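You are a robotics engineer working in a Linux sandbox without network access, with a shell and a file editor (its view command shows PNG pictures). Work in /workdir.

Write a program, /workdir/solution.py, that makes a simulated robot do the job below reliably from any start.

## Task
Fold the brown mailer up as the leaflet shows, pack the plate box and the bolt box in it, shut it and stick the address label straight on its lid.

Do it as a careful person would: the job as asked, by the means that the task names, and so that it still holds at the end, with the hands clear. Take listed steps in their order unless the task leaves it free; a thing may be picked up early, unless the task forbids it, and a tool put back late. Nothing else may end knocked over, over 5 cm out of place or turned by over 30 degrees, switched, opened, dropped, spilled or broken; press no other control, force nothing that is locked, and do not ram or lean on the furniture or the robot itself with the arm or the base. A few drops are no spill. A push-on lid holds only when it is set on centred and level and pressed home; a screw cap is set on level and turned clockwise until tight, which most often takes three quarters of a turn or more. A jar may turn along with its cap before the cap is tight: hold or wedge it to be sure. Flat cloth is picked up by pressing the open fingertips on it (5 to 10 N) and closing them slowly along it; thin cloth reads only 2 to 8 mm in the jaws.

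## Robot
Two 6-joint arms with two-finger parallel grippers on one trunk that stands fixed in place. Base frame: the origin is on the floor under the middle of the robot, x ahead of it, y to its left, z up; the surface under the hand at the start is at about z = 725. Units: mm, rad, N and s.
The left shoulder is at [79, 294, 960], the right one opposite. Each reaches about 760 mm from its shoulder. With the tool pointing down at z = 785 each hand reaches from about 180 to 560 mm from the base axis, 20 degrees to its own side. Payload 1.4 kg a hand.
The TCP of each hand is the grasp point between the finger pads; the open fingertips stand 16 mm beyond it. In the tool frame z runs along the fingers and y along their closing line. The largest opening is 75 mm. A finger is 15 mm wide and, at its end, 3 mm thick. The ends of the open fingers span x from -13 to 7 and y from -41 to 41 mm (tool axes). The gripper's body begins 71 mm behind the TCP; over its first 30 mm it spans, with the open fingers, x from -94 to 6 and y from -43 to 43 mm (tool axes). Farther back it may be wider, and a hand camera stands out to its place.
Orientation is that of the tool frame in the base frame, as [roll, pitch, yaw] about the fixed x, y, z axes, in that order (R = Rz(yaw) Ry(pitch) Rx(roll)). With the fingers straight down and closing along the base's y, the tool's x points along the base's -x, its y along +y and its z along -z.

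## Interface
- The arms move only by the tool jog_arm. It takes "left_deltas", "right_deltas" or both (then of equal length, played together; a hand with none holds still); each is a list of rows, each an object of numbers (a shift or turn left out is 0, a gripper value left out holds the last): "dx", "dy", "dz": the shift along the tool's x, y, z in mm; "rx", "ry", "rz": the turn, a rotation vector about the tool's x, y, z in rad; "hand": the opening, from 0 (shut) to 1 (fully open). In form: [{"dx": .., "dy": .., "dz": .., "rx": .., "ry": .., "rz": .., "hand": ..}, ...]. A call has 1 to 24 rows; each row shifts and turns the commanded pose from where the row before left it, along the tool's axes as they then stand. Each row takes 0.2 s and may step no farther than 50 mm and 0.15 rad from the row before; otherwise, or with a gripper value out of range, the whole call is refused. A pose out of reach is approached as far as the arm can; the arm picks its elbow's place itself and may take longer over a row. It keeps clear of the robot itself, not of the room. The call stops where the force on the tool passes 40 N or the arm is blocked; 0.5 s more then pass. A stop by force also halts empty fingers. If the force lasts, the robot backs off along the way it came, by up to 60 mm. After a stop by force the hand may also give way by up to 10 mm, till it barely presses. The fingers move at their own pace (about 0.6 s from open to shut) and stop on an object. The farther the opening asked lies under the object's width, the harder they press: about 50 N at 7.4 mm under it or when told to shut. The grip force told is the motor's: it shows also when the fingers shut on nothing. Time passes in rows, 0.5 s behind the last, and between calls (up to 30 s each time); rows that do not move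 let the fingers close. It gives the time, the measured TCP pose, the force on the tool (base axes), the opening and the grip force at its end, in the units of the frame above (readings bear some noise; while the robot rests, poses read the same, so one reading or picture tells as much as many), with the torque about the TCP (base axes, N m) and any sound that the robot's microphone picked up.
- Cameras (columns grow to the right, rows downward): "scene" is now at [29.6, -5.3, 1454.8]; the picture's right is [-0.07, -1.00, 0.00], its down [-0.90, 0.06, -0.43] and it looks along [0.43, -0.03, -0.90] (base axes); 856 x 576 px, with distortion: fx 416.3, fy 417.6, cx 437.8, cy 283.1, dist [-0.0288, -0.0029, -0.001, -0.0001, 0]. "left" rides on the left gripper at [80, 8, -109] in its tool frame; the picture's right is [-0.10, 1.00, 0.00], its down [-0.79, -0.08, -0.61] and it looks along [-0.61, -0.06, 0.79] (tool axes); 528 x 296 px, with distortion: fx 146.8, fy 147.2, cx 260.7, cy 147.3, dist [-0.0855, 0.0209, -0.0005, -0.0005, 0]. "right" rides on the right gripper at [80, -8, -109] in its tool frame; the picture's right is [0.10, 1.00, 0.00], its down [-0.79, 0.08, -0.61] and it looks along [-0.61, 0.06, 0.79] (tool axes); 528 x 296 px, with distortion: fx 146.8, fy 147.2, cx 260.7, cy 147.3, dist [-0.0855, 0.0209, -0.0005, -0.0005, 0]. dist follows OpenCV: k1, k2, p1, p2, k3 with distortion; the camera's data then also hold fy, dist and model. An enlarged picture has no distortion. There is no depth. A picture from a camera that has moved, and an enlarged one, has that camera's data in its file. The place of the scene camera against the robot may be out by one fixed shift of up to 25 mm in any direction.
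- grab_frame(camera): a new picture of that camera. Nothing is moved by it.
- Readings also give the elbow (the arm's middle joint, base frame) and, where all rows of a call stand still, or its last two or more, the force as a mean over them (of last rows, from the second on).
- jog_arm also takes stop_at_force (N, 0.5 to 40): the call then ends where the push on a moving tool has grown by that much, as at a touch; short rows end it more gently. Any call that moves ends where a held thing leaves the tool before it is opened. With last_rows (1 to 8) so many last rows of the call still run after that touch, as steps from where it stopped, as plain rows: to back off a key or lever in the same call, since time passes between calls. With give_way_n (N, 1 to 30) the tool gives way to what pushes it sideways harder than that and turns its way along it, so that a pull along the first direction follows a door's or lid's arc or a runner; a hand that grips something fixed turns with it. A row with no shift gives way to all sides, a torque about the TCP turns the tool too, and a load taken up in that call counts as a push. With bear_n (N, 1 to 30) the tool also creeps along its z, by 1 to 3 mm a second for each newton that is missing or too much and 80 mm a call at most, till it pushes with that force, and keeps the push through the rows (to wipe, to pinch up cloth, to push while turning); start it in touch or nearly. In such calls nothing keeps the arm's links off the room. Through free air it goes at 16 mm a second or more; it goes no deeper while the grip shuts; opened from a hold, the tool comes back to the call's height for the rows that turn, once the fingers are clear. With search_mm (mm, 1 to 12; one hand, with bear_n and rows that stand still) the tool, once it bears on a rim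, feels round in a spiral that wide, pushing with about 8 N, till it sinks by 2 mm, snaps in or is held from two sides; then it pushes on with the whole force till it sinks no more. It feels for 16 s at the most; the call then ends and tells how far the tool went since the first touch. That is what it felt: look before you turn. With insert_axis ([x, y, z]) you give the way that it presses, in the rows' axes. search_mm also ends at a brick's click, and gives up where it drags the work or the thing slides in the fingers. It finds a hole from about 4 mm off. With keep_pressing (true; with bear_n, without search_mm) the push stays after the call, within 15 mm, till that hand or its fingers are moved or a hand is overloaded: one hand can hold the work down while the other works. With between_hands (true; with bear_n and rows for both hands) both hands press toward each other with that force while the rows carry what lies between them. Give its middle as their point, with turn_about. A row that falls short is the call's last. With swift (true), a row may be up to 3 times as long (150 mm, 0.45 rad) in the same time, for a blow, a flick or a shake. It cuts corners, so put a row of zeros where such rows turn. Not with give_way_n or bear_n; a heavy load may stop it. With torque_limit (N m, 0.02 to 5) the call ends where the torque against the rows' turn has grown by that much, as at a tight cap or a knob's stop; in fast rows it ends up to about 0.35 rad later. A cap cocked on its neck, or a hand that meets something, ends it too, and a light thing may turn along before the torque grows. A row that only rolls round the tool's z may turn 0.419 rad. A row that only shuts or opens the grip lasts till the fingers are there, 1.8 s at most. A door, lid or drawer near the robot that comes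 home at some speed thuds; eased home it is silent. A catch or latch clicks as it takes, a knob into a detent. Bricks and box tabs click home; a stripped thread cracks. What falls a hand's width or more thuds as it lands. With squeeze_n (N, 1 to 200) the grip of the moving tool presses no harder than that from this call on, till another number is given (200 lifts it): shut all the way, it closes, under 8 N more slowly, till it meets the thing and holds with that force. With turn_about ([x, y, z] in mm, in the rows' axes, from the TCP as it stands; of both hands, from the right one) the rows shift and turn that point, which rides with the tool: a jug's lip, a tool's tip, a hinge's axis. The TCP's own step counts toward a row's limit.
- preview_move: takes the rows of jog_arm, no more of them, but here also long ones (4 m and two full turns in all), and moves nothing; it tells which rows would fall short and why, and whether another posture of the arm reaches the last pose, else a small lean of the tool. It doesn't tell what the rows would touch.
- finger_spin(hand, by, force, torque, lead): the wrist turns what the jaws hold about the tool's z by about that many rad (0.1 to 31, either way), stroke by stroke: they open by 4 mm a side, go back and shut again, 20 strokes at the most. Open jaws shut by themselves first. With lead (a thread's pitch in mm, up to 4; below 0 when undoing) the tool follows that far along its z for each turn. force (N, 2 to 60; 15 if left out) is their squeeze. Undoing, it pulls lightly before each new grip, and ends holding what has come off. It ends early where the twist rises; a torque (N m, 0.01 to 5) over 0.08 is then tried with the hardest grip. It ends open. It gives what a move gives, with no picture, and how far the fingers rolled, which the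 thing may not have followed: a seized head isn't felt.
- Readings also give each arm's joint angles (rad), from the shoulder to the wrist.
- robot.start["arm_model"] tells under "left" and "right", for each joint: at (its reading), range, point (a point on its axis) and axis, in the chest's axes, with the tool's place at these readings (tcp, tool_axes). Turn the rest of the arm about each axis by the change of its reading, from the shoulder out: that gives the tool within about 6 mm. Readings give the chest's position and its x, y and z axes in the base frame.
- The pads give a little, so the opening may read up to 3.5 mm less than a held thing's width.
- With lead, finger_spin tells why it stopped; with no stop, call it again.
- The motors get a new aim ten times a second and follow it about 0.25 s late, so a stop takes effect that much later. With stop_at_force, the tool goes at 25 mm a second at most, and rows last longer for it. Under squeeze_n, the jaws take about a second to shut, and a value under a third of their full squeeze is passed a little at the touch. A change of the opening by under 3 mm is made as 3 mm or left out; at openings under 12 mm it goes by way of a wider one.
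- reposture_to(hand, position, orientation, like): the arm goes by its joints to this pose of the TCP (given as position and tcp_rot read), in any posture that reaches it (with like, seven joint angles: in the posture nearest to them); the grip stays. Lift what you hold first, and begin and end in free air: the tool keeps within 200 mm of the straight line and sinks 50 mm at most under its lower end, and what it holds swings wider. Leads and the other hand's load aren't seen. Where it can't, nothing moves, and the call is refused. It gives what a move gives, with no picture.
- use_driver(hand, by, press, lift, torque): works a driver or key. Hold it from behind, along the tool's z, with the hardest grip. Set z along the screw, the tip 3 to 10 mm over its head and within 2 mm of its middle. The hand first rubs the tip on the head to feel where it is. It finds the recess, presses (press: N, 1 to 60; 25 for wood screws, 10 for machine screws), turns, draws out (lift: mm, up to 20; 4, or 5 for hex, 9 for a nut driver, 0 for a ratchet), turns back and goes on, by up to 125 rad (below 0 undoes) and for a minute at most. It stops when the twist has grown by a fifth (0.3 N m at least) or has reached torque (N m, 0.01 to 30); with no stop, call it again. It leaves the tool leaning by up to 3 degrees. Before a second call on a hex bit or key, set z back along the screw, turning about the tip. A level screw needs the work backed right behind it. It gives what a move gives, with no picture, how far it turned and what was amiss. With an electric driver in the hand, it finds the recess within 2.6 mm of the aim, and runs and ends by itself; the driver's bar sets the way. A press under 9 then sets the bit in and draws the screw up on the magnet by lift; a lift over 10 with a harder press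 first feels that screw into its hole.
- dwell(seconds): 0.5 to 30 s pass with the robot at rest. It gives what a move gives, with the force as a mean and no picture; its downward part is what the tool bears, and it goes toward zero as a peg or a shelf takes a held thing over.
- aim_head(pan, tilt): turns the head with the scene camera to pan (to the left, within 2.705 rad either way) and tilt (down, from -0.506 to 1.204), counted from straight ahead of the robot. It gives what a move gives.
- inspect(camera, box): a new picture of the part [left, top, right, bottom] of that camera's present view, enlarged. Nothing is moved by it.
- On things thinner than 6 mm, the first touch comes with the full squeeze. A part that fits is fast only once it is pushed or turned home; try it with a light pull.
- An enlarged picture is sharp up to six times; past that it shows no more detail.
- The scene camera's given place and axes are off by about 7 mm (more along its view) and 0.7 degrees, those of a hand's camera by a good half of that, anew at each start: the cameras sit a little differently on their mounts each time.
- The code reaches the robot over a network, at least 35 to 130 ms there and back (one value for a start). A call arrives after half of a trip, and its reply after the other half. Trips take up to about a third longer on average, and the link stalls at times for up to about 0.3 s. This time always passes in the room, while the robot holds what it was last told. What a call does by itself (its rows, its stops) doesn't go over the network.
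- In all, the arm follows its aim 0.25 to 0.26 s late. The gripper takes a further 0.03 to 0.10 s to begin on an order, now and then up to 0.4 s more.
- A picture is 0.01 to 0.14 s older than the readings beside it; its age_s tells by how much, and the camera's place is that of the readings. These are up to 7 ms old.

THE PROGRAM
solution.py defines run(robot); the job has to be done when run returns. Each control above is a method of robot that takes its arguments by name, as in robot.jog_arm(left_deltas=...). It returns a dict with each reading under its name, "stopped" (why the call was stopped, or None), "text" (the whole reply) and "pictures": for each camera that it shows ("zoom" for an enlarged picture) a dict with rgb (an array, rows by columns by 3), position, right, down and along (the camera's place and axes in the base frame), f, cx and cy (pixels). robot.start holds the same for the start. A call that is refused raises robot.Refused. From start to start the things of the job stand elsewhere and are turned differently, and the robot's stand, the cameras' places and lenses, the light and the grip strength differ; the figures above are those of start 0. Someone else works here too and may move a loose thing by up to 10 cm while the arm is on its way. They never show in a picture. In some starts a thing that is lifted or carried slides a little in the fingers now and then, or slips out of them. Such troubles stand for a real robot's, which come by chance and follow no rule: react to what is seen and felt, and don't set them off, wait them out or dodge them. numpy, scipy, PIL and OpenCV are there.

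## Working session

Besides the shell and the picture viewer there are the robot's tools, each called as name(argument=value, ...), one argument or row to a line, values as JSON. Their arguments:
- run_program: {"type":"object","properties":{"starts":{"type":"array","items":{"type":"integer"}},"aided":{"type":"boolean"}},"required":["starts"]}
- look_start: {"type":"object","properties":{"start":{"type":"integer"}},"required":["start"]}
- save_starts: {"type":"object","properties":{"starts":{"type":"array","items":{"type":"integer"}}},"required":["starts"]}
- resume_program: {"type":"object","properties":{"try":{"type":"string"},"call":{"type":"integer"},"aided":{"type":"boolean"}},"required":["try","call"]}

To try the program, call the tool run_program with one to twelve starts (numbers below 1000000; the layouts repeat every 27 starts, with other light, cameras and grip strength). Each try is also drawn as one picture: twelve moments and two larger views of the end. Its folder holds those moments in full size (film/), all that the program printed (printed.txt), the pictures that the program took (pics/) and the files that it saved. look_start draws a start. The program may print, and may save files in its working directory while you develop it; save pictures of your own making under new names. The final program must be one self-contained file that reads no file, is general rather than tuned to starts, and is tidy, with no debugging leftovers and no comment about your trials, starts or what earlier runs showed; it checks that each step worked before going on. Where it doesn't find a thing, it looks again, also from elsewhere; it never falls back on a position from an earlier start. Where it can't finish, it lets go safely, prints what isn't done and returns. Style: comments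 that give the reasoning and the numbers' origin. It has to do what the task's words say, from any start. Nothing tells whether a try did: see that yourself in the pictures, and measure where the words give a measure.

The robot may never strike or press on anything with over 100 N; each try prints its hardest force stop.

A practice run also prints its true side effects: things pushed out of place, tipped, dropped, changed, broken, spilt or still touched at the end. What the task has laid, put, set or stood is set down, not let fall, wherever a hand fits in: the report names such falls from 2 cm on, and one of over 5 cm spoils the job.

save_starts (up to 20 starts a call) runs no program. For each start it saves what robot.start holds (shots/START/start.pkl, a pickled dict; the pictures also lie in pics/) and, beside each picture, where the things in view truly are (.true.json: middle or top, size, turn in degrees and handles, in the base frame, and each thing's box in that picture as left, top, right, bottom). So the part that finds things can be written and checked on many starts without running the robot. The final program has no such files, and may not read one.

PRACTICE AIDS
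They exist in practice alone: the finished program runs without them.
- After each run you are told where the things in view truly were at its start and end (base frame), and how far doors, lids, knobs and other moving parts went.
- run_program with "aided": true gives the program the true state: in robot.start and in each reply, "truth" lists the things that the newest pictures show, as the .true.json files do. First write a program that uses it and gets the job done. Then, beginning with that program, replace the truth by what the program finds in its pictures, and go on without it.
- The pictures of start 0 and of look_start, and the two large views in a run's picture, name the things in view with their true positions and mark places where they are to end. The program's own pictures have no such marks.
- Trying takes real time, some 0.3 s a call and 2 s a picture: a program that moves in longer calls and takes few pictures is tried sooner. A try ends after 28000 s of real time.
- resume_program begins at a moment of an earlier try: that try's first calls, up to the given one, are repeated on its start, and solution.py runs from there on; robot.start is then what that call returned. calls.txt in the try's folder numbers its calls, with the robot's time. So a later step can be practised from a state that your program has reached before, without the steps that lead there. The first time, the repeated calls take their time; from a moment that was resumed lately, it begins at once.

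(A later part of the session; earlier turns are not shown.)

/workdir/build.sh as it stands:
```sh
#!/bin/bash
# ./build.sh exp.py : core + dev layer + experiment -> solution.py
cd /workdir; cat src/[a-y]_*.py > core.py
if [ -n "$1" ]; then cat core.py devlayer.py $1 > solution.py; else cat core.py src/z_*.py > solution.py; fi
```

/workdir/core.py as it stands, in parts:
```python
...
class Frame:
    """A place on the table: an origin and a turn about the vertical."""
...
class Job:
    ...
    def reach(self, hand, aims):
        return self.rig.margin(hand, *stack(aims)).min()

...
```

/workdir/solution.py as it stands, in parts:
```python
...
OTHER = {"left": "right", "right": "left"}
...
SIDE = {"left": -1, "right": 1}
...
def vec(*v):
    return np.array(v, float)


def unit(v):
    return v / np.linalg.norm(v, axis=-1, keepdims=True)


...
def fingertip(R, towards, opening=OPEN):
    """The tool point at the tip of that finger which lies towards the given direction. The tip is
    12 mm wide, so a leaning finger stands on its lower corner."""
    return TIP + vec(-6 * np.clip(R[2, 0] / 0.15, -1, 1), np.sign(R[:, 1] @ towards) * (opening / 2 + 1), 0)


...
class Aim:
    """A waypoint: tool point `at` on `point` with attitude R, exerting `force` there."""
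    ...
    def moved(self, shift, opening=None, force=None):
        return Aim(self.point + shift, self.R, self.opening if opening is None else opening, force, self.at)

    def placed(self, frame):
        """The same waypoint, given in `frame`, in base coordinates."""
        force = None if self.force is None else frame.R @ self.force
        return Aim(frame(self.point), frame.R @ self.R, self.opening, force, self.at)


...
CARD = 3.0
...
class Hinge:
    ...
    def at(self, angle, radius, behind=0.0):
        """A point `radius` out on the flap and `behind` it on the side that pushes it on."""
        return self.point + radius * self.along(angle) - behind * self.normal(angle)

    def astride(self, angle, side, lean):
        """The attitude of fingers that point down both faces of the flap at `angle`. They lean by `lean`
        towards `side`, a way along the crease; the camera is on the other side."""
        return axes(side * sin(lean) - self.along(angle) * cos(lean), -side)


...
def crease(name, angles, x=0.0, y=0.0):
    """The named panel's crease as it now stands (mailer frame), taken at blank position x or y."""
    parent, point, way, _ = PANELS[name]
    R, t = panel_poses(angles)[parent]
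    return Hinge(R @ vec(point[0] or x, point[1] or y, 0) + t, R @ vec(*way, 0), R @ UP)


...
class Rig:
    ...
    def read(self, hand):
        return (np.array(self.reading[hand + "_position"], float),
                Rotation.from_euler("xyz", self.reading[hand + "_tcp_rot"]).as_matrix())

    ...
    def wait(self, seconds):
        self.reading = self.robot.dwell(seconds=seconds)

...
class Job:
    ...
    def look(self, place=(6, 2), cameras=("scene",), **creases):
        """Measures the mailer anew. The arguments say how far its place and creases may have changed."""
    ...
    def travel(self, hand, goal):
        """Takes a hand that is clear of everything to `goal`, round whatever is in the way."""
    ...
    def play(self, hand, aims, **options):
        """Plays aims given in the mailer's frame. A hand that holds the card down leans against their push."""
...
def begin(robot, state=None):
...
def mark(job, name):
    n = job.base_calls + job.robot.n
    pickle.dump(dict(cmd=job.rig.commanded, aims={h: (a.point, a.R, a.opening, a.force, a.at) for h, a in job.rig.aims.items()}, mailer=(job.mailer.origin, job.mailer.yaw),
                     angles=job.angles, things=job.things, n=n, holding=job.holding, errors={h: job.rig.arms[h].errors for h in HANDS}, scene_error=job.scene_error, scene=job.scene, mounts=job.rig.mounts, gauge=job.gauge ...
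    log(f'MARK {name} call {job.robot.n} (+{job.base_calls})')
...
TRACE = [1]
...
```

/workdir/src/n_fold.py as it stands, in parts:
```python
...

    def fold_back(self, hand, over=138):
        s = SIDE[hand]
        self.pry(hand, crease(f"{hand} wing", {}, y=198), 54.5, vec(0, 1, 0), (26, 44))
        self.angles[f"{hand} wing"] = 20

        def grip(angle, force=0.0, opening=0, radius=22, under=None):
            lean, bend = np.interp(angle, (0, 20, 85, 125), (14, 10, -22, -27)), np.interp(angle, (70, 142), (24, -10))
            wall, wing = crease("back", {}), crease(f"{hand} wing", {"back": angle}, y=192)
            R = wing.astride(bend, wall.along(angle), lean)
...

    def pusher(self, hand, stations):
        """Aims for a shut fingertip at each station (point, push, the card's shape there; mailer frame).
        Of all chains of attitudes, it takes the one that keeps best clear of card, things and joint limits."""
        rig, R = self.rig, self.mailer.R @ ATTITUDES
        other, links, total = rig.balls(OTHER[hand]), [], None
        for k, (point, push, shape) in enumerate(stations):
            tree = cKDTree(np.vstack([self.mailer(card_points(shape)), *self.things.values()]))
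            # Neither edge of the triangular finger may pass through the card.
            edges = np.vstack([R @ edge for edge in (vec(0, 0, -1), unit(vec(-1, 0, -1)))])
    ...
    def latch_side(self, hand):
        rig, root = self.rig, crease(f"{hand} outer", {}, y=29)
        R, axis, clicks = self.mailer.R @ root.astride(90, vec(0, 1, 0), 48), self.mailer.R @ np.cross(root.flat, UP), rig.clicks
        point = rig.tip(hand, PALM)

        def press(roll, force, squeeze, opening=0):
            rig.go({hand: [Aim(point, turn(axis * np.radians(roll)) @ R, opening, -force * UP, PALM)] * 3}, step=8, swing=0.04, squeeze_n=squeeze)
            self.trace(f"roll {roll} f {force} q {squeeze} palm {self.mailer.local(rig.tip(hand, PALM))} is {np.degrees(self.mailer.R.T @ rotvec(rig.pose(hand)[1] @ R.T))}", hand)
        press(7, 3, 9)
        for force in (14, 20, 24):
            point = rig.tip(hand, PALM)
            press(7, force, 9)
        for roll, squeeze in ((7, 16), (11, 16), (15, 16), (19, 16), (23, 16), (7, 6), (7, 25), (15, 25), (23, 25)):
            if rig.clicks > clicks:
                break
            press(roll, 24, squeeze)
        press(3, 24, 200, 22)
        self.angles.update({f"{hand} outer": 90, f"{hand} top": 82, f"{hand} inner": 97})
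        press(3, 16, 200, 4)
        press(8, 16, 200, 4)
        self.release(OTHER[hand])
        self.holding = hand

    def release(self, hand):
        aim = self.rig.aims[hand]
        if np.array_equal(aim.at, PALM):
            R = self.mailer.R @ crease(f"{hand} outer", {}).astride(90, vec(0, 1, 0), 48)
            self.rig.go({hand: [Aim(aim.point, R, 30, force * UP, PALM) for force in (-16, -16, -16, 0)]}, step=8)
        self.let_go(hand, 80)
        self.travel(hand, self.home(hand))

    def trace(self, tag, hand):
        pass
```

View /workdir/runs/084_start10/film.png

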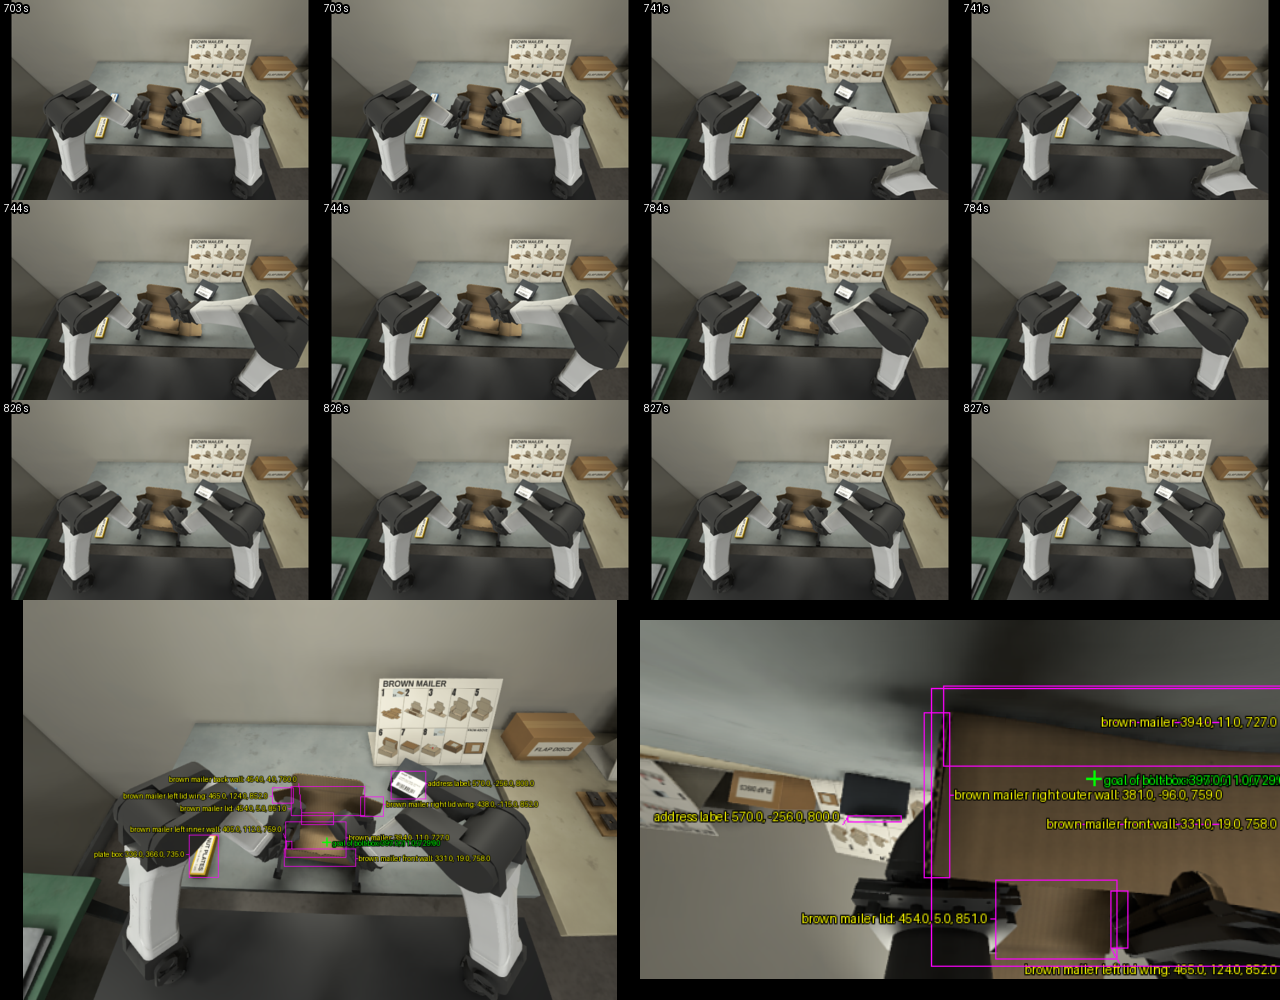

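```bash
cd /workdir && cat src/d_see.py; cat dry.py | head -40
```

```text
# ---------------------------------------------------------------- pictures

class View:
    """A picture with its camera. `balls` are the parts of the robot that may hide things in it."""

    def __init__(self, picture, balls, error=(np.eye(3), np.zeros(3))):
        rgb = cv2.GaussianBlur(picture["rgb"].astype(np.float32), (0, 0), 0.7)
        total = rgb.sum(-1) + 30
        # Card differs from table and robot by its warm hue, in shadows too; its faces differ by light.
        self.rgb, self.warm, self.light = rgb, (rgb[..., 0] - rgb[..., 2]) / total, np.log(total)
        self.size = vec(rgb.shape[1], rgb.shape[0])
        u, _, v = np.linalg.svd(np.column_stack([picture[k] for k in ("right", "down", "along")]))
        self.told = np.array(picture["position"], float), u @ v
        self.eye, self.R, self.balls = error[0] @ self.told[0] + error[1], error[0] @ self.told[1], balls
        self.focal, self.centre = vec(picture["f"], picture.get("fy", picture["f"])), vec(picture["cx"], picture["cy"])
        self.dist = np.array(picture.get("dist", np.zeros(5)), float)

    def project(self, points):
        p = (points - self.eye) @ self.R
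        x, y = np.moveaxis(p[..., :2] / np.maximum(p[..., 2:], 1e-3), -1, 0)
        k1, k2, p1, p2, k3 = self.dist
        r2 = x * x + y * y
        g = 1 + np.minimum(r2, 6) * (k1 + np.minimum(r2, 6) * k2)
        bent = np.stack([x * g + 2 * p1 * x * y + p2 * (r2 + 2 * x * x), y * g + p1 * (r2 + 2 * y * y) + 2 * p2 * x * y], -1)
        return np.clip(self.centre + self.focal * bent, -9999, 9999)

    def rays(self, pixels):
        seen = (np.asarray(pixels, float).reshape(-1, 1, 2) - self.centre) / self.focal
        flat = cv2.undistortPointsIter(seen, np.eye(3), self.dist, None, None, (3, 30, 1e-6)).reshape(-1, 2)
        return unit(np.c_[flat, np.ones(len(flat))] @ self.R.T)

    def on_level(self, pixels, z):
        rays = self.rays(pixels)
        return self.eye + rays * ((z - self.eye[2]) / rays[:, 2:])

    def sample(self, image, pixels):
        """The image's values at pixels of shape (rows, columns, 2)."""
        return cv2.remap(image, pixels.astype(np.float32), None, cv2.INTER_LINEAR, borderMode=cv2.BORDER_REPLICATE)

    def shows(self, points, margin=4):
        """Which points lie in the picture, with no part of the robot before them."""
        pixels, sight = self.project(points), points - self.eye
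        inside = ((pixels > 4) & (pixels < self.size - 5)).all(-1) & (sight @ self.R[:, 2] > 15)
        centres, radii = self.balls[0] - self.eye, self.balls[1] + margin
        far = np.linalg.norm(centres, axis=1) > radii + 12      # the camera's own housing hides nothing
        centres, radii, length = centres[far], radii[far], np.linalg.norm(sight, axis=-1)[:, None]
        along = np.clip(sight @ centres.T / length, 0, length)
        squared = (centres ** 2).sum(1) - 2 * along * (sight @ centres.T / length) + along ** 2
        return inside & (squared > radii ** 2).all(1)

    def move(self, shift, rotation):
        self.eye, self.R = self.eye + shift, turn(rotation) @ self.R

    def error(self):
        """The rigid motion from where the camera was said to be to where it is now taken to be."""
        Q = self.R @ self.told[1].T
        return Q, self.eye - Q @ self.told[0]

    def gradient(self, points, normals):
        """How the points' pictures move along the picture's `normals` per mm in space."""
        steps = self.project(points[:, None] + 0.1 * np.eye(3)) - self.project(points)[:, None]
        return (steps * normals[:, None]).sum(-1) / 0.1

    def profiles(self, image, pixels, normals, reach):
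        """The image's slope across edges, from `reach` pixels inside to as many outside."""
        across = np.arange(-reach - 1, reach + 2)[:, None] * normals[:, None]
        along = normals[:, None, ::-1] * (1, -1)
        values = sum(self.sample(image, pixels[:, None] + across + k * along) for k in (-1.5, 0, 1.5)) / 3
        return values[:, 2:] - values[:, :-2]


def peaks(strength, reach):
    """The place (pixels from the middle) and height of the best peak in each row, near ones preferred."""
    offsets = np.arange(-reach, reach + 1)
    top = np.zeros_like(strength)
    top[:, 1:-1] = strength[:, 1:-1] * (strength[:, 1:-1] >= np.maximum(strength[:, :-2], strength[:, 2:]))
    best = np.clip((np.minimum(top, 4) * np.exp(-0.7 * (offsets / reach) ** 2)).argmax(1), 1, 2 * reach - 1)
    a, b, c = (strength[np.arange(len(best)), best + k] for k in (-1, 0, 1))
    return offsets[best] + np.clip(0.5 * (c - a) / np.maximum(2 * b - a - c, 1e-6), -1, 1), top[np.arange(len(best)), best]


# ---------------------------------------------------------------- seeing the mailer

NAMES = list(PANELS)
CREASES = NAMES[1:]


def _outlines(pitch=5):
    """Points along every panel's outline: panel, place, outward direction; and the panels as a map."""
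    rows, chart = [], np.zeros((len(NAMES), 900, 1000), np.uint8)
    for i, name in enumerate(NAMES):
        outline = np.array(PANELS[name][3], float)
        cv2.fillPoly(chart[i], [np.round((outline + (250, 135)) * 2).astype(np.int32)], 1)
        sense = np.sign(cv2.contourArea(outline.astype(np.float32), True))
        for a, b in zip(outline, np.roll(outline, -1, 0)):
            count = int(np.linalg.norm(b - a) / pitch) + 1
            out = sense * unit(b - a)[::-1] * (1, -1)
            rows += [(i, *(a + (b - a) * (k + 0.5) / count), 0, *out, 0) for k in range(count)]
    rows = np.array(rows)
    return rows[:, 0].astype(int), rows[:, 1:4], rows[:, 4:], chart


RIM_PANEL, RIM_POINT, RIM_OUT, CHART = _outlines()
# CARRIES[i, j]: turning crease j moves panel i.
CARRIES = np.zeros((len(NAMES), len(NAMES)), bool)
for _i, _name in enumerate(NAMES[1:], 1):
    CARRIES[_i] = CARRIES[NAMES.index(PANELS[_name][0])] | (np.arange(len(NAMES)) == _i)


class Card:
    """The mailer in a given place and shape, as a camera would see it."""

    def __init__(self, frame, angles):
        poses = panel_poses(angles)
        self.frame, self.angles = frame, angles
        self.R = np.array([frame.R @ poses[name][0] for name in NAMES])
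        self.t = np.array([frame(poses[name][1]) for name in NAMES])

    def cast(self, eye, rays):
        """Distances along the rays to every panel (inf for a miss), as rays by panels."""
        origin = np.einsum("pji,pj->pi", self.R, eye - self.t)
        way = np.einsum("pji,nj->npi", self.R, rays)
        distance = -origin[:, 2] / (way[..., 2] + 1e-12)
        cell = np.clip((origin[:, :2] + way[..., :2] * distance[..., None] + (250, 135)) * 2 + 0.5, 0, (999, 899)).astype(int)
        hit = CHART[np.arange(len(NAMES)), cell[..., 1], cell[..., 0]] * (distance > 0)
        return np.where(hit, distance, np.inf)

    def rim(self, view):
        """The outline points that show as edges: their numbers, places, pixels and outward normals
        in the picture, and whether other card lies behind them."""
        R = self.R[RIM_PANEL]
        points = np.einsum("nij,nj->ni", R, RIM_POINT) + self.t[RIM_PANEL]
        out, face = np.einsum("nij,nj->ni", R, RIM_OUT), R[..., 2]
        rays = unit(points - view.eye)
        aside = unit(np.cross(rays, np.cross(face, out)) + 1e-9)
        aside *= np.sign((aside * out).sum(1, keepdims=True))
        # Of the card's two faces, the one that reaches farther out makes the outline.
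        points = points + CARD / 2 * np.sign((aside * face).sum(1, keepdims=True)) * face
        length = np.linalg.norm(points - view.eye, axis=1)
        keep = np.flatnonzero(view.shows(points) & (np.abs((rays * face).sum(1)) > 0.08))
        points, aside, length, panel = points[keep], aside[keep], length[keep], RIM_PANEL[keep]
        inside = self.cast(view.eye, unit(points - 2.5 * aside - view.eye))
        inside[np.arange(len(keep)), panel] = np.inf
        outside = self.cast(view.eye, unit(points + 3 * aside - view.eye))
        behind, depth = outside.argmin(1), outside.min(1)
        flush = (np.abs(depth - length) < 12) & (np.abs((self.R[behind, :, 2] * face[keep]).sum(1)) > 0.9)
        good = (inside.min(1) > length - 5) & (depth > length - 8) & ~flush & ((behind != panel) | np.isinf(depth))
        keep, points, aside = keep[good], points[good], aside[good]
        pixels = view.project(points)
        along = unit(view.project(points + np.cross(face, out)[keep]) - pixels + 1e-9)
        normals = along[:, ::-1] * (1, -1)
        normals *= np.sign(((view.project(points + aside) - pixels) * normals).sum(1, keepdims=True))
        return keep, points, pixels, normals, np.isfinite(depth[good])

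    def edges(self, view, reach):
        """The rim, and for each of its points how edge-like the picture is along its normal (1: just so)."""
        keep, points, pixels, normals, on_card = self.rim(view)
        if not len(keep):
            return keep, points, normals, np.zeros((0, 2 * reach + 1))
        # Across a card's edge the hue falls by about 0.08 within two pixels, the light changes by 10 % or more.
        hue = -view.profiles(view.warm, pixels, normals, reach) / 0.025
        light = np.abs(view.profiles(view.light, pixels, normals, reach)) / 0.05
        return keep, points, normals, np.where(on_card[:, None], np.minimum(light, 2 + 0.1 * light), hue)

    def motion(self, keep, points):
        """How the points move with x, y, yaw and each crease angle (mm per mm or degree)."""
        axis = np.array([self.R[i] @ vec(PANELS[n][2][1], -PANELS[n][2][0], 0) for i, n in enumerate(CREASES, 1)])
        pivot = np.array([self.R[i] @ vec(*PANELS[n][1], 0) + self.t[i] for i, n in enumerate(CREASES, 1)])
        folds = np.cross(axis, points[:, None] - pivot) * CARRIES[RIM_PANEL[keep], 1:, None]
        spin = np.cross(UP, points - self.frame.origin)[:, None]
        return np.concatenate([np.tile(np.eye(3)[:2], (len(keep), 1, 1)), np.radians(spin), np.radians(folds)], 1)


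def fit_card(views, card, slack, reaches=(16, 12, 8, 5, 4, 3, 3)):
    """Fits place and shape of the card, and the cameras' poses, to the edges in the views.
    `slack` gives how uncertain each is: "place" and "camera" as (mm, degrees), creases in degrees.
    Returns the card, the share of its outline that was found, and the remaining covariance."""
    mm, deg = slack.get("place", (0, 0))
    prior = [mm, mm, deg] + [slack.get(name, 0) for name in CREASES]
    own = len(prior)
    prior = np.array(prior + list(np.repeat(slack.get("camera", (0, 0)), 3)) * len(views), float) + 1e-4
    moved = np.zeros(len(prior))
    for reach in reaches:
        rows, errors, found = [], [], []
        for i, view in enumerate(views):
            keep, points, normals, strength = card.edges(view, reach)
            offset, height = peaks(strength, reach)
            slope = view.gradient(points, normals)
            row = np.zeros((len(keep), len(prior)))
            row[:, :own] = (card.motion(keep, points) * slope[:, None]).sum(-1)
            row[:, own + 6 * i:own + 6 * i + 6] = np.c_[-slope, np.radians(np.cross(slope, points - view.eye))]
            # The outline is known to about 1 mm, and its picture to half a pixel.
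            noise = np.hypot(0.5, np.linalg.norm(slope, axis=1))
            rows.append((row / noise[:, None])[height > 1])
            errors.append((offset / noise)[height > 1])
            found.append((height > 1) & (np.abs(offset) < 1.5 * noise))
        rows, errors, step = np.vstack(rows), np.concatenate(errors), np.zeros(len(prior))
        for scale in np.linspace(max(reach / 2, 1), max(reach / 6, 0.8), 4):
            # Neighbouring points err together, so four of them count as one.
            weight = 0.25 / (1 + ((errors - rows @ step) / scale) ** 2) ** 2
            normal = (rows.T * weight) @ rows + np.diag(prior ** -2.0)
            step = np.linalg.solve(normal, (rows.T * weight) @ errors - moved / prior ** 2)
        moved += step
        frame = Frame(card.frame.origin + vec(*step[:2], 0), card.frame.yaw + step[2])
        card = Card(frame, {n: card.angles.get(n, 0.0) + d for n, d in zip(CREASES, step[3:])})
        for view, part in zip(views, step[own:].reshape(-1, 6)):
            view.move(part[:3], np.radians(part[3:]))
    found = np.concatenate(found)
    return card, found.sum() / (len(found) + 10), np.linalg.inv(normal)


class Map:
    """A view redrawn as if from straight above, for things at height z; rows run along x, columns along y."""

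    LOW, HIGH = vec(140, -700), vec(900, 800)

    def __init__(self, view, z, cell):
        self.cell, self.z = cell, z
        x, y = np.meshgrid(*[np.arange(a, b, cell) for a, b in zip(self.LOW, self.HIGH)], indexing="ij")
        self.points = np.stack([x, y, 0 * x + z], -1)
        pixels = view.project(self.points)
        self.rgb, self.warm = view.sample(view.rgb, pixels), view.sample(view.warm, pixels)
        self.seen = view.shows(self.points.reshape(-1, 3)).reshape(x.shape)
        # Most of what lies before the robot is bare table, which gives the camera's colour cast.
        middle = self.seen & (x > 320) & (x < 680) & (np.abs(y) < 550)
        self.table_warm = np.percentile(self.warm[middle], 35)
        self.table_rgb = np.median(self.rgb[middle & (np.abs(self.warm - self.table_warm) < 0.02)], 0)


def locate_card(view, angles, z):
    """Searches the whole table for the card in the given shape, by its brown outline."""
    chart = Map(view, z + CARD, 4)
    warm = chart.warm - chart.table_warm
    brown = (np.clip(warm / 0.03 - 2, -1, 1) * chart.seen * (warm < 0.25)).astype(np.float32)
    best, half = (-np.inf,), 100
    for yaw in range(-180, 180, 4):
        points = Frame(vec(400, 0, z), yaw)(card_points(angles))
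        shadow = view.on_level(view.project(points), z + CARD)[:, :2] - (400, 0)
        mask = np.zeros((2 * half + 1,) * 2, np.uint8)
        mask[tuple(np.clip(np.round(shadow / chart.cell).astype(int) + half, 0, 2 * half).T)] = 1
        mask = cv2.morphologyEx(mask, cv2.MORPH_CLOSE, np.ones((6, 6)))
        kernel = 2.0 * mask - cv2.dilate(mask, np.ones((13, 13)))
        score = cv2.filter2D(brown, -1, kernel.astype(np.float32), borderType=cv2.BORDER_CONSTANT) / np.abs(kernel).sum()
        cell = np.unravel_index(score.argmax(), score.shape)
        if score[cell] > best[0]:
            best = score[cell], Frame(chart.points[cell] - CARD * UP, yaw)
    return best


class Calibration:
    """Finds the errors of both arms' readings from hand pictures of the flat blank. The blank's own place
    is part of the answer, so that hands and scene camera end up in one frame."""

    def __init__(self, rig, frame):
        self.rig, self.first, self.shots = rig, frame, []
        self.slack = np.r_[Arm.SLACK, Arm.SLACK, 15, 15, 1]
        self.found = np.zeros(len(self.slack))

    def frame(self, found=None):
        x, y, yaw = (self.found if found is None else found)[-3:]
        return Frame(self.first.origin + vec(x, y, 0), self.first.yaw + yaw)

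    def errors(self, hand, found):
        return found[:-3].reshape(2, -1)[HANDS.index(hand)]

    def add_view(self, hand, view, covariance):
        """Adds a hand picture whose pose has been fitted to the blank."""
        read, eye, R = self.rig.read(hand), self.frame().local(view.eye), self.frame().R.T @ view.R
        # Play in the joints adds about half a millimetre and a fifth of a degree to the picture's own doubt.
        white = np.linalg.inv(np.linalg.cholesky(covariance + np.diag(np.repeat((0.5, 0.2), 3) ** 2)))

        def miss(found):
            (Q, t), frame = self.rig.camera_error(hand, read, self.errors(hand, found)), self.frame(found)
            return white @ np.r_[frame(eye) - Q @ view.told[0] - t, np.degrees(rotvec(frame.R @ R @ (Q @ view.told[1]).T))]
        return self.add(miss)

    def add_touch(self, hand):
        """Adds that the hand's fingertips now stand on the blank."""
        read = self.rig.read(hand)

        def miss(found):
            p, R = self.rig.arms[hand].true(*read, self.errors(hand, found))
            return vec(((p + R @ TIP)[2] - self.first.origin[2] - CARD) / 0.5)
        return self.add(miss)

    def add(self, miss):
        """Takes in a function that gives a measurement's misses in standard deviations."""
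        here = miss(self.found)
        self.shots.append((miss, np.array([miss(self.found + 0.01 * d) - here for d in np.diag(self.slack)]).T / 0.01))
        slopes = np.vstack([slope for _, slope in self.shots])
        for scale in (50, 10, 6, 6):
            misses = [miss(self.found) for miss, _ in self.shots]
            weight = np.concatenate([0 * m + 1 / (1 + m @ m / scale ** 2) for m in misses])
            step = np.linalg.solve((slopes.T * weight) @ slopes + np.eye(len(self.slack)),
                                   (slopes.T * weight) @ np.concatenate(misses) + self.found / self.slack)
            self.found = self.found - step * self.slack
        for hand in HANDS:
            self.rig.arms[hand].errors = self.errors(hand, self.found)
        return np.array([np.linalg.norm(m) for m in misses])
import sys,glob,runpy,os,time
sys.path.insert(0,'/workdir')
from dev import *
class Fake:
    class Refused(Exception): pass
    def __init__(s,n):
        s.start=pickle.load(open(f'/workdir/shots/{n}/start.pkl','rb'))
        T={t['name']:t for f in glob.glob(f'/workdir/shots/{n}/pics/*.true.json') for t in json.load(open(f))['things']}
        s.start['truth']=list(T.values()); s.r=dict(s.start); s.r.pop('truth')
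        s.c={h:pose(s.r,h) for h in('left','right')}; s.n=0; s.r['text']=''; s.rows=0
    def set(s,c,w):
        s.c=dict(c)
        for h in w: s.r[h+'_gripper_width']=w[h]
    def jog_arm(s,**kw):
        s.n+=1
        for h in s.c:
            for i,w in enumerate(kw.get(h+'_deltas',[])):
                p,R=s.c[h]; d=A([w.get(a,0) for a in('dx','dy','dz')]); v=A([w.get(a,0) for a in('rx','ry','rz')])
                assert np.linalg.norm(d)<=50 and np.linalg.norm(v)<=.15
                s.c[h]=p+R@d,R@rot(v); s.r['time_s']+=.2
                if 'hand' in w: s.r[h+'_gripper_width']=75*w['hand']
            p=s.c[h][0].copy(); s.r[h+'_position']=list(p); s.r[h+'_tcp_rot']=list(Ro.from_matrix(s.c[h][1]).as_euler('xyz'))
        s.r['time_s']+=.6
        return dict(s.r)
    def grab_frame(s,camera): return dict(pictures=s.start['pictures'])
    def inspect(s,camera,box): return dict(s.r,pictures={'zoom':s.start['pictures'][camera]})
    def dwell(s,seconds): s.r['time_s']+=seconds; return dict(s.r)
    def aim_head(s,**k): return dict(s.r)
os.makedirs('/workdir/tmp/dry',exist_ok=True); os.chdir('/workdir/tmp/dry'); os.system('rm -f *'); os.environ['DRY']='1'
f=Fake(int(sys.argv[1])); t=time.time()
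try: runpy.run_path('/workdir/solution.py')['run'](f); print('dry ok',f.n,'calls',round(f.r['time_s']),'s; cpu',round(time.time()-t,1))
finally: os.system("grep -E '%s' log.txt"%(sys.argv[2] if len(sys.argv)>2 else 'WARN|holder|attempt [0-9][0-9]'))
```

```bash
cd /workdir && python3 - <<'EOF'
import re
s=open('src/n_fold.py').read()
old=open('runs/069_start10/solution.py').read()
fb=old[old.index('    def fold_back'):old.index('    def pusher')]
s=s[:s.index('    def fold_back')]+fb+s[s.index('    def pusher'):]
s=s.replace('''        press(3, 16, 200, 4)
        press(8, 16, 200, 4)
        self.release(OTHER[hand])
        self.holding = hand
''','''        self.release(OTHER[hand])
        press(3, 16, 200, 4)
        press(8, 16, 200, 4)
        self.holding = hand
''')
s=s.replace('''    def trace(self, tag, hand):
        pass
''','')
open('src/n_fold.py','w').write(s.rstrip()+'\n')
open('src/p_shut.py','w').write('''
    # ------------------------------------------------------------ shutting

    def bend_tuck(self, hand, over=135, back=-25):
        """The tuck's crease is as stiff as the lid's, so a push would fold the lid instead.
        The hand pinches the tuck and turns it, while it leans on the lid the other way."""
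        side, start = vec(-SIDE[hand], 0, 0), self.angles.get("lid", 0.0)

        def grip(lid, tuck, force=0.0, opening=0, radius=24):
            shape = {**self.angles, "lid": lid, "tuck": tuck}
            hinge = crease("tuck", shape, x=20 * SIDE[hand])
            aim = Aim(hinge.at(tuck, radius), hinge.astride(tuck, side, 30), opening)
            # Equal and opposite moments at both creases are one force through the lid's middle.
            middle = hinge.at(0, -59)
            return Aim(middle, aim.R, opening, -force * hinge.raised, (middle - aim.tcp) @ aim.R)
        first = self.angles.get("tuck", 0.0)
        arc = [grip(np.interp(a, (first, 60), (start, back)), a, np.interp(a, (first, first + 40), (0, 5))) for a in np.linspace(first, over, 14)]
        self.travel(hand, grip(start, first, 0, 50, 90).placed(self.mailer))
        self.play(hand, [grip(start, first, 0, 50)], step=15)
        self.play(hand, [arc[0]] * 3, squeeze_n=200)
        self.trace("pinched", hand)
        for k in range(0, 14, 4):
            self.play(hand, arc[k:k + 4], step=30, swing=0.09)
            self.trace("arc", hand)
        self.rig.wait(7)
        self.trace("over", hand)
        self.play(hand, [grip(back / 2, 100), grip(0, 85)], swing=0.1)
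        self.play(hand, [grip(0, 85, 0, 50)] * 3 + [grip(0, 85, 0, 50, 90)], step=15)
        self.angles.update({"lid": -8, "tuck": 80})
        self.trace("bent", hand)

    def squeeze_tuck(self, hand):
        """Folds the tuck flat onto the lid, so that it springs back to a little over square."""
        side, hinge = vec(-SIDE[hand], 0, 0), crease("tuck", self.angles, x=10 * SIDE[hand])
        R, first = hinge.astride(0, side, 30), self.angles["tuck"]

        def pushing(angle, gap, force, behind=CARD / 2):
            point = hinge.at(angle, 45, behind)
            opening = (point - hinge.point) @ hinge.raised + CARD / 2 + gap
            return Aim(point, R, opening, force * unit(hinge.at(0, -118) - point), fingertip(R, hinge.raised, opening))
        arc = [pushing(a, np.interp(a, (115, 135), (20, 0)), np.interp(a, (first, first + 25), (1, 7))) for a in np.linspace(first, 140, 9)]
        self.travel(hand, pushing(first, 20, 0, 35).placed(self.mailer))
        for k in range(0, 9, 3):
            self.play(hand, arc[k:k + 3], step=10)
            self.trace("arc", hand)
        shut = Aim(hinge.at(176, 40), R, 0, -4 * hinge.flat, fingertip(R, hinge.raised, 0))
        self.play(hand, [shut.moved(0, w, shut.force) for w in (24, 18, 0, 0, 0)], step=10)
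        self.trace("flat", hand)
        self.rig.wait(8)
        self.trace("flat", hand)
        self.play(hand, [a.moved(0) for a in arc[::-2]] + [pushing(first, 20, 0, 35)], step=15)
        self.angles["tuck"] = 101
        self.trace("squeezed", hand)

    def trace(self, tag, hand):
        pass
''')
EOF
cat > exp.py <<'EOF'
@guarded
def run(robot):
    job = begin(robot, '/workdir/runs/084_start10/shut.pkl'); rig = job.rig; TRACE[0] = 0; DEC[0] = 0; ONLY[0] = 'lid|tuck|back wall|front wall'
    job.latch_side('right')
    job.look(place=(6, 3))
    mark(job, 'latched'); TRACE[0] = 1
    job.bend_tuck('left')
    job.look(lid=10, tuck=10)
    mark(job, 'bent')
    job.squeeze_tuck('left')
    job.look(lid=10, tuck=10)
    mark(job, 'squeezed')
EOF
./build.sh exp.py && python3 dry.py 10 'WARN|holder|attempt [0-9][0-9]|NEAR|pusher' | cut -c1-150 | head -40
```

```text
NEAR latch_side:1267 right right back ear -4 [105. -35.  77.]
NEAR latch_side:1267 right right back ear -4 [105. -35.  77.]
NEAR latch_side:1267 right right back ear -4 [105. -35.  77.]
NEAR latch_side:1270 right right back ear -4 [105. -35.  77.]
NEAR latch_side:1270 right right back ear -4 [105. -35.  77.]
NEAR latch_side:1270 right right back ear -4 [105. -35.  77.]
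NEAR latch_side:1270 right right back ear -4 [105. -35.  77.]
NEAR latch_side:1270 right right back ear -4 [105. -35.  77.]
NEAR latch_side:1270 right right back ear -4 [105. -35.  77.]
NEAR latch_side:1270 right right back ear -4 [105. -35.  77.]
NEAR latch_side:1270 right right back ear -4 [105. -35.  77.]
NEAR latch_side:1270 right right back ear -4 [105. -35.  77.]
NEAR latch_side:1274 right right back ear -4 [105. -35.  77.]
NEAR latch_side:1274 right right back ear -4 [105. -35.  77.]
NEAR latch_side:1274 right right back ear -4 [105. -35.  77.]
NEAR latch_side:1274 right right back ear -4 [105. -35.  77.]
NEAR latch_side:1274 right right back ear -4 [105. -35.  77.]
NEAR latch_side:1274 right right back ear -4 [105. -35.  77.]
NEAR latch_side:1274 right right back ear -3 [105. -35.  77.]
NEAR latch_side:1274 right right back ear -3 [105. -35.  77.]
NEAR latch_side:1274 right right back ear -3 [105. -35.  77.]
NEAR latch_side:1274 right right back ear -2 [105. -35.  77.]
NEAR latch_side:1274 right right back ear -2 [105. -35.  77.]
NEAR latch_side:1274 right right back ear -2 [105. -35.  77.]
NEAR latch_side:1274 right right back ear -1 [105. -35.  77.]
NEAR latch_side:1274 right right back ear -1 [105. -35.  77.]
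NEAR latch_side:1274 right right back ear -1 [105. -35.  77.]
NEAR latch_side:1274 right right back ear -4 [105. -35.  77.]
NEAR latch_side:1274 right right back ear -4 [105. -35.  77.]
NEAR latch_side:1274 right right back ear -4 [105. -35.  77.]
NEAR latch_side:1274 right right back ear -4 [105. -35.  77.]
NEAR latch_side:1274 right right back ear -4 [105. -35.  77.]
NEAR latch_side:1274 right right back ear -4 [105. -35.  77.]
NEAR latch_side:1274 right right back ear -3 [105. -35.  77.]
NEAR latch_side:1274 right right back ear -3 [105. -35.  77.]
NEAR latch_side:1274 right right back ear -3 [105. -35.  77.]
NEAR latch_side:1274 right right back ear -1 [105. -35.  77.]
NEAR latch_side:1274 right right back ear -1 [105. -35.  77.]
NEAR latch_side:1274 right right back ear -1 [105. -35.  77.]
WARN latch_side:1275 right margin 0.57 cmd 0.07 gap 81
```

```bash
cd /workdir && python3 - <<'EOF'
s=open('dry.py').read()
s=s[:s.index('finally:')]+'''finally:
    import re
    pat=sys.argv[2] if len(sys.argv)>2 else 'WARN|holder|attempt [0-9][0-9]'; near={}
    for l in open('log.txt'):
        if not re.search(pat,l): continue
        m=re.match(r'NEAR (\\w+):(\\d+) (\\w+) (.*?) (-?\\d+) \\[',l)
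        if m: k=(m[1],m[3],m[4]); near[k]=min(near.get(k,(99,0)),(int(m[5]),int(m[2])))
        else: print(l.rstrip()[:170])
    for k,v in near.items(): print('NEAR',*k,*v)
'''
open('dry.py','w').write(s)
EOF
python3 dry.py 10 'WARN|holder|attempt [0-9][0-9]|NEAR|pusher'
```

```text
dry ok 35 calls 99 s; cpu 1.1
WARN latch_side:1275 right margin 0.57 cmd 0.07 gap 81
WARN travel:943 left margin -0.73 cmd -0.70 gap 132
WARN bend_tuck:1311 left margin 0.00 cmd -0.02 gap 13
WARN bend_tuck:1311 left margin -0.58 cmd -0.57 gap 11
WARN bend_tuck:1315 left margin 0.04 cmd -0.01 gap 8
WARN bend_tuck:1316 left margin 0.04 cmd 0.01 gap 0
   travel left attempt 119 free -58 need 10
WARN travel:943 left margin -1.18 cmd -1.13 gap -43
WARN squeeze_tuck:1332 left margin -0.64 cmd -0.59 gap 82
WARN squeeze_tuck:1332 left margin -0.39 cmd -0.34 gap 86
WARN squeeze_tuck:1332 left margin -0.15 cmd -0.09 gap 88
WARN squeeze_tuck:1335 left margin -0.16 cmd -0.10 gap 87
WARN squeeze_tuck:1339 left margin -1.18 cmd -1.13 gap 72
NEAR latch_side right right back ear -4 1267
NEAR let_go left left outer 4 998
NEAR let_go left left top 5 998
NEAR latch_side right right outer -2 1278
NEAR latch_side right right top 2 1278
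NEAR latch_side right right inner -3 1278
NEAR bend_tuck left tuck -8 1311
NEAR bend_tuck left lid -7 1311
NEAR squeeze_tuck left lid 2 1332
NEAR squeeze_tuck left tuck -5 1335
```

```bash
cd /workdir && cat > t6.py <<'EOF'
import pickle,sys
exec(open('core.py').read())
np.set_printoptions(precision=2,suppress=True,linewidth=200)
class R0:
    start=pickle.load(open('shots/10/start.pkl','rb'))
job=Job(R0); rig=job.rig
print(np.degrees(rig.arms['left'].range).T)
for cx,cy,yaw in ((385,15,-97),(385,15,-90),(340,15,-90),(340,60,-90),(340,-40,-90)):
  job.mailer=Frame((cx,cy,725),yaw); job.angles={'back':87}
  print('mailer',cx,cy,yaw)
  for lean in (15,30,45,60,75):
    row=[]
    for x in (-60,0):
      for lid,tuck,r in ((0,0,80),(0,0,24),(-25,60,24),(-25,100,24),(-25,135,24)):
        h=crease('tuck',{'back':87,'lid':lid},x=x); a=Aim(h.at(tuck,r),h.astride(tuck,vec(1,0,0),lean),0).placed(job.mailer)
        row.append(job.reach('left',[a]))
      row.append(9)
    print(lean,np.array(row))
EOF
python3 t6.py
```

```text
[[-148.  -88.    2.  -88.    2. -118.]
 [ 173.  118.  175.   88.  178.  118.]]
mailer 385 15 -97
15 [-0.7  -0.03  0.87  0.57 -0.59  9.   -1.19 -0.47  0.97  0.67 -0.47  9.  ]
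30 [-0.24  0.19  0.79  0.47 -0.62  9.   -0.48  0.18  0.9   0.53 -0.5   9.  ]
45 [ 0.09  0.35  0.73  0.42 -0.58  9.    0.19  0.46  0.85  0.44 -0.47  9.  ]
60 [ 0.26  0.48  0.56  0.43 -0.48  9.    0.5   0.53  0.66  0.4  -0.38  9.  ]
75 [ 0.23  0.23  0.25  0.28 -0.34  9.    0.27  0.27  0.36  0.39 -0.22  9.  ]
mailer 385 15 -90
15 [-0.42  0.09  0.98  0.6  -0.61  9.   -1.02 -0.31  1.03  0.72 -0.47  9.  ]
30 [ 0.05  0.33  0.9   0.45 -0.65  9.   -0.18  0.32  1.    0.54 -0.5   9.  ]
45 [ 0.3   0.54  0.84  0.36 -0.63  9.    0.38  0.63  0.96  0.41 -0.49  9.  ]
60 [ 0.52  0.52  0.65  0.32 -0.53  9.    0.57  0.57  0.76  0.34 -0.41  9.  ]
75 [ 0.26  0.26  0.33  0.31 -0.36  9.    0.34  0.34  0.46  0.29 -0.25  9.  ]
mailer 340 15 -90
15 [-0.02  0.25  1.03  0.51 -0.76  9.   -0.26  0.17  1.07  0.6  -0.6   9.  ]
30 [ 0.22  0.46  0.94  0.38 -0.81  9.    0.22  0.47  1.05  0.48 -0.63  9.  ]
45 [ 0.43  0.66  0.88  0.26 -0.8   9.    0.53  0.76  0.98  0.33 -0.64  9.  ]
60 [ 0.53  0.53  0.67  0.2  -0.71  9.    0.59  0.59  0.8   0.23 -0.57  9.  ]
75 [ 0.27  0.27  0.35  0.18 -0.52  9.    0.37  0.37  0.49  0.16 -0.4   9.  ]
mailer 340 60 -90
15 [ 0.02  0.27  0.95  0.38 -0.89  9.   -0.05  0.24  1.06  0.56 -0.72  9.  ]
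30 [ 0.19  0.42  0.85  0.27 -0.93  9.    0.23  0.47  0.97  0.41 -0.76  9.  ]
45 [ 0.33  0.55  0.77  0.24 -0.91  9.    0.46  0.69  0.9   0.27 -0.76  9.  ]
60 [ 0.45  0.5   0.57  0.22 -0.8   9.    0.54  0.54  0.7   0.2  -0.67  9.  ]
75 [ 0.23  0.23  0.25  0.27 -0.64  9.    0.29  0.29  0.39  0.16 -0.49  9.  ]
mailer 340 -40 -90
15 [-0.27  0.18  1.08  0.6  -0.61  9.   -0.94 -0.24  0.98  0.6  -0.45  9.  ]
30 [ 0.22  0.47  1.04  0.47 -0.65  9.    0.06  0.44  1.13  0.59 -0.47  9.  ]
45 [ 0.53  0.75  0.97  0.32 -0.65  9.    0.58  0.81  1.08  0.41 -0.48  9.  ]
60 [ 0.58  0.59  0.79  0.22 -0.58  9.    0.66  0.66  0.91  0.29 -0.42  9.  ]
75 [ 0.36  0.36  0.48  0.16 -0.41  9.    0.47  0.47  0.62  0.2  -0.28  9.  ]
```

```bash
cd /workdir && python3 - <<'EOF'
s=open('src/p_shut.py').read()
s=s.replace('over=135, back=-25','over=128, back=-42').replace('x=20 * SIDE[hand]','x=45 * SIDE[hand]').replace('hinge.astride(tuck, side, 30)','hinge.astride(tuck, side, 45)')
s=s.replace('np.interp(a, (first, 60), (start, back))','np.interp(a, (first, over), (start, back))')
s=s.replace('''        self.play(hand, [grip(back / 2, 100), grip(0, 85)], swing=0.1)
        self.play(hand, [grip(0, 85, 0, 50)] * 3 + [grip(0, 85, 0, 50, 90)], step=15)
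        self.angles.update({"lid": -8, "tuck": 80})
''','''        self.play(hand, [grip(lid, over + back - lid, force) for lid, force in zip(np.linspace(back, 15, 6), (4, 2, 0, -1, -2, -2))], step=20)
        self.rig.wait(3)
        self.trace("forward", hand)
        self.play(hand, [grip(3, 75)] + [grip(3, 75, 0, 50)] * 3 + [grip(3, 75, 0, 50, 90)], step=15)
        self.angles.update({"lid": 3, "tuck": 75})
''')
s=s.replace('x=10 * SIDE[hand]','x=25 * SIDE[hand]').replace('hinge.astride(0, side, 30)','hinge.astride(0, side, 45)')
open('src/p_shut.py','w').write(s)
EOF
./build.sh exp.py && python3 dry.py 10 'WARN|holder|attempt [0-9][0-9]|NEAR|pusher' | grep -v latch_side
```

```text
dry ok 35 calls 102 s; cpu 1.0
WARN travel:943 left margin -0.05 cmd -0.01 gap 147
WARN bend_tuck:1311 left margin 0.05 cmd 0.05 gap 68
WARN bend_tuck:1315 left margin -0.12 cmd -0.14 gap 54
NEAR let_go left left outer 4 998
NEAR let_go left left top 5 998
NEAR bend_tuck left tuck -11 1311
NEAR bend_tuck left lid -10 1311
NEAR bend_tuck left left wing -8 1311
NEAR squeeze_tuck left lid 3 1334
NEAR squeeze_tuck left tuck -5 1337
```

```bash
cd /workdir && sed -i 's/over=128, back=-42/over=122, back=-45/; s/0, 50, 90)/0, 50, 78)/g' src/p_shut.py && sed -i 's/grip(3, 75/grip(3, 72/g; s/"tuck": 75/"tuck": 72/' src/p_shut.py && ./build.sh exp.py && python3 dry.py 10 'WARN|holder|attempt [0-9][0-9]|pusher' | grep -v latch_side
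```

```text
dry ok 35 calls 100 s; cpu 1.1
WARN travel:943 left margin 0.07 cmd 0.15 gap 139
```

resume_program(
  try="084_start10",
  call=407,
  aided=true,
)

```text
start 10: the program ran to its end; ended at 897 s after 55 calls; force stops 0; side effects: kit box lid is still touched; kit box flap is still touched; kit box right side is still touched; kit box right inner is still touched; picture: runs/085_start10/film.png
truly, at the start (base frame, mm): brown mailer middle [394.0, 21.0, 726.0], turned -90.0 degrees; plate box middle [336.0, 366.0, 735.0], turned -179.0 degrees; brown mailer inside top [398.0, 21.0, 728.0], turned -90.0 degrees; bolt box middle [536.0, 351.0, 734.0], turned 176.0 degrees; address label middle [570.0, -256.0, 800.0], turned -124.0 degrees; brown mailer left inner wall middle [394.0, 230.0, 726.0], turned to 0.0 degrees (shut 90.0, open 0.0); brown mailer left wall top middle [394.0, 196.0, 726.0], turned to 0.0 degrees (shut 90.0, open 0.0); brown mailer left outer wall middle [394.0, 161.0, 726.0], turned to 0.0 degrees (shut 90.0, open 0.0); brown mailer right front ear middle [302.0, -111.0, 726.0], turned to -0.0 degrees (shut 90.0, open 0.0); brown mailer front wall middle [301.0, 21.0, 726.0], turned to 0.0 degrees (shut 90.0, open 0.0); brown mailer left front ear middle [302.0, 153.0, 726.0], turned to -0.0 degrees (shut 90.0, open 0.0); brown mailer left back ear middle [486.0, 153.0, 726.0], turned to 0.0 degrees (shut 90.0, open 0.0); brown mailer right outer wall middle [394.0, -119.0, 726.0], turned to 0.0 degrees (shut 90.0, open 0.0); brown mailer right wall top middle [393.0, -154.0, 726.0], turned to 0.0 degrees (shut 90.0, open 0.0); brown mailer right inner wall middle [393.0, -188.0, 726.0], turned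 to 0.0 degrees (shut 90.0, open 0.0); brown mailer right back ear middle [485.0, -112.0, 726.0], turned to 0.0 degrees (shut 90.0, open 0.0)
truly, at the end (base frame, mm): brown mailer middle [396.0, 29.0, 732.0], turned -97.0 degrees; plate box middle [336.0, 366.0, 735.0], turned -179.0 degrees; brown mailer inside top [400.0, 29.0, 734.0], turned -97.0 degrees; bolt box middle [536.0, 351.0, 734.0], turned 176.0 degrees; address label middle [570.0, -256.0, 800.0], turned -124.0 degrees; brown mailer right outer wall middle [382.0, -79.0, 760.0], turned to 90.4 degrees (shut 90.0, open 0.0); brown mailer tuck flap middle [436.0, 17.0, 919.0], turned to 87.8 degrees (shut 90.0, open 0.0); brown mailer right front ear middle [349.0, -72.0, 758.0], turned to 89.9 degrees (shut 90.0, open 0.0); brown mailer lid middle [460.0, 16.0, 856.0], turned to -4.0 degrees (shut 90.0, open 0.0); brown mailer right lid wing middle [445.0, -103.0, 852.0], turned to 3.3 degrees (shut 90.0, open 0.0); brown mailer back wall middle [457.0, 21.0, 765.0], turned to 89.1 degrees (shut 90.0, open 0.0); brown mailer left lid wing middle [472.0, 136.0, 862.0], turned to 6.7 degrees (shut 90.0, open 0.0); brown mailer front wall middle [334.0, 35.0, 763.0], turned to 89.4 degrees (shut 90.0, open 0.0); brown mailer left wall top middle [407.0, 131.0, 800.0], turned to 87.3 degrees (shut 90.0, open 0.0); brown mailer left inner wall middle [407.0, 129.0, 769.0], turned to 92.0 degrees (shut 90.0, open 0.0); brown mailer left outer wall middle [408.0, 136.0, 769.0], turned to 89.6 degrees (shut 90.0, open 0.0)
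truly, parts that move: brown mailer left inner wall turns from 90 (shut) to 0 (open) degrees: 0 at the start, 0 to 94.3 on the way, 92 at the end; brown mailer left wall top turns from 90 (shut) to 0 (open) degrees: 0 at the start, 0 to 87.4 on the way, 87.3 at the end; brown mailer left outer wall turns from 90 (shut) to 0 (open) degrees: 0 at the start, 0 to 90.4 on the way, 89.6 at the end; brown mailer right front ear turns from 90 (shut) to 0 (open) degrees: -0 at the start, -0 to 90 on the way, 89.9 at the end; brown mailer front wall turns from 90 (shut) to 0 (open) degrees: 0 at the start, 0 to 89.4 on the way, 89.4 at the end; brown mailer left front ear turns from 90 (shut) to 0 (open) degrees: -0 at the start, -0 to 90 on the way, 89.5 at the end; brown mailer left back ear turns from 90 (shut) to 0 (open) degrees: 0 at the start, 0 to 0 on the way, 0 at the end; brown mailer right outer wall turns from 90 (shut) to 0 (open) degrees: 0 at the start, 0 to 90.4 on the way, 90.4 at the end
```

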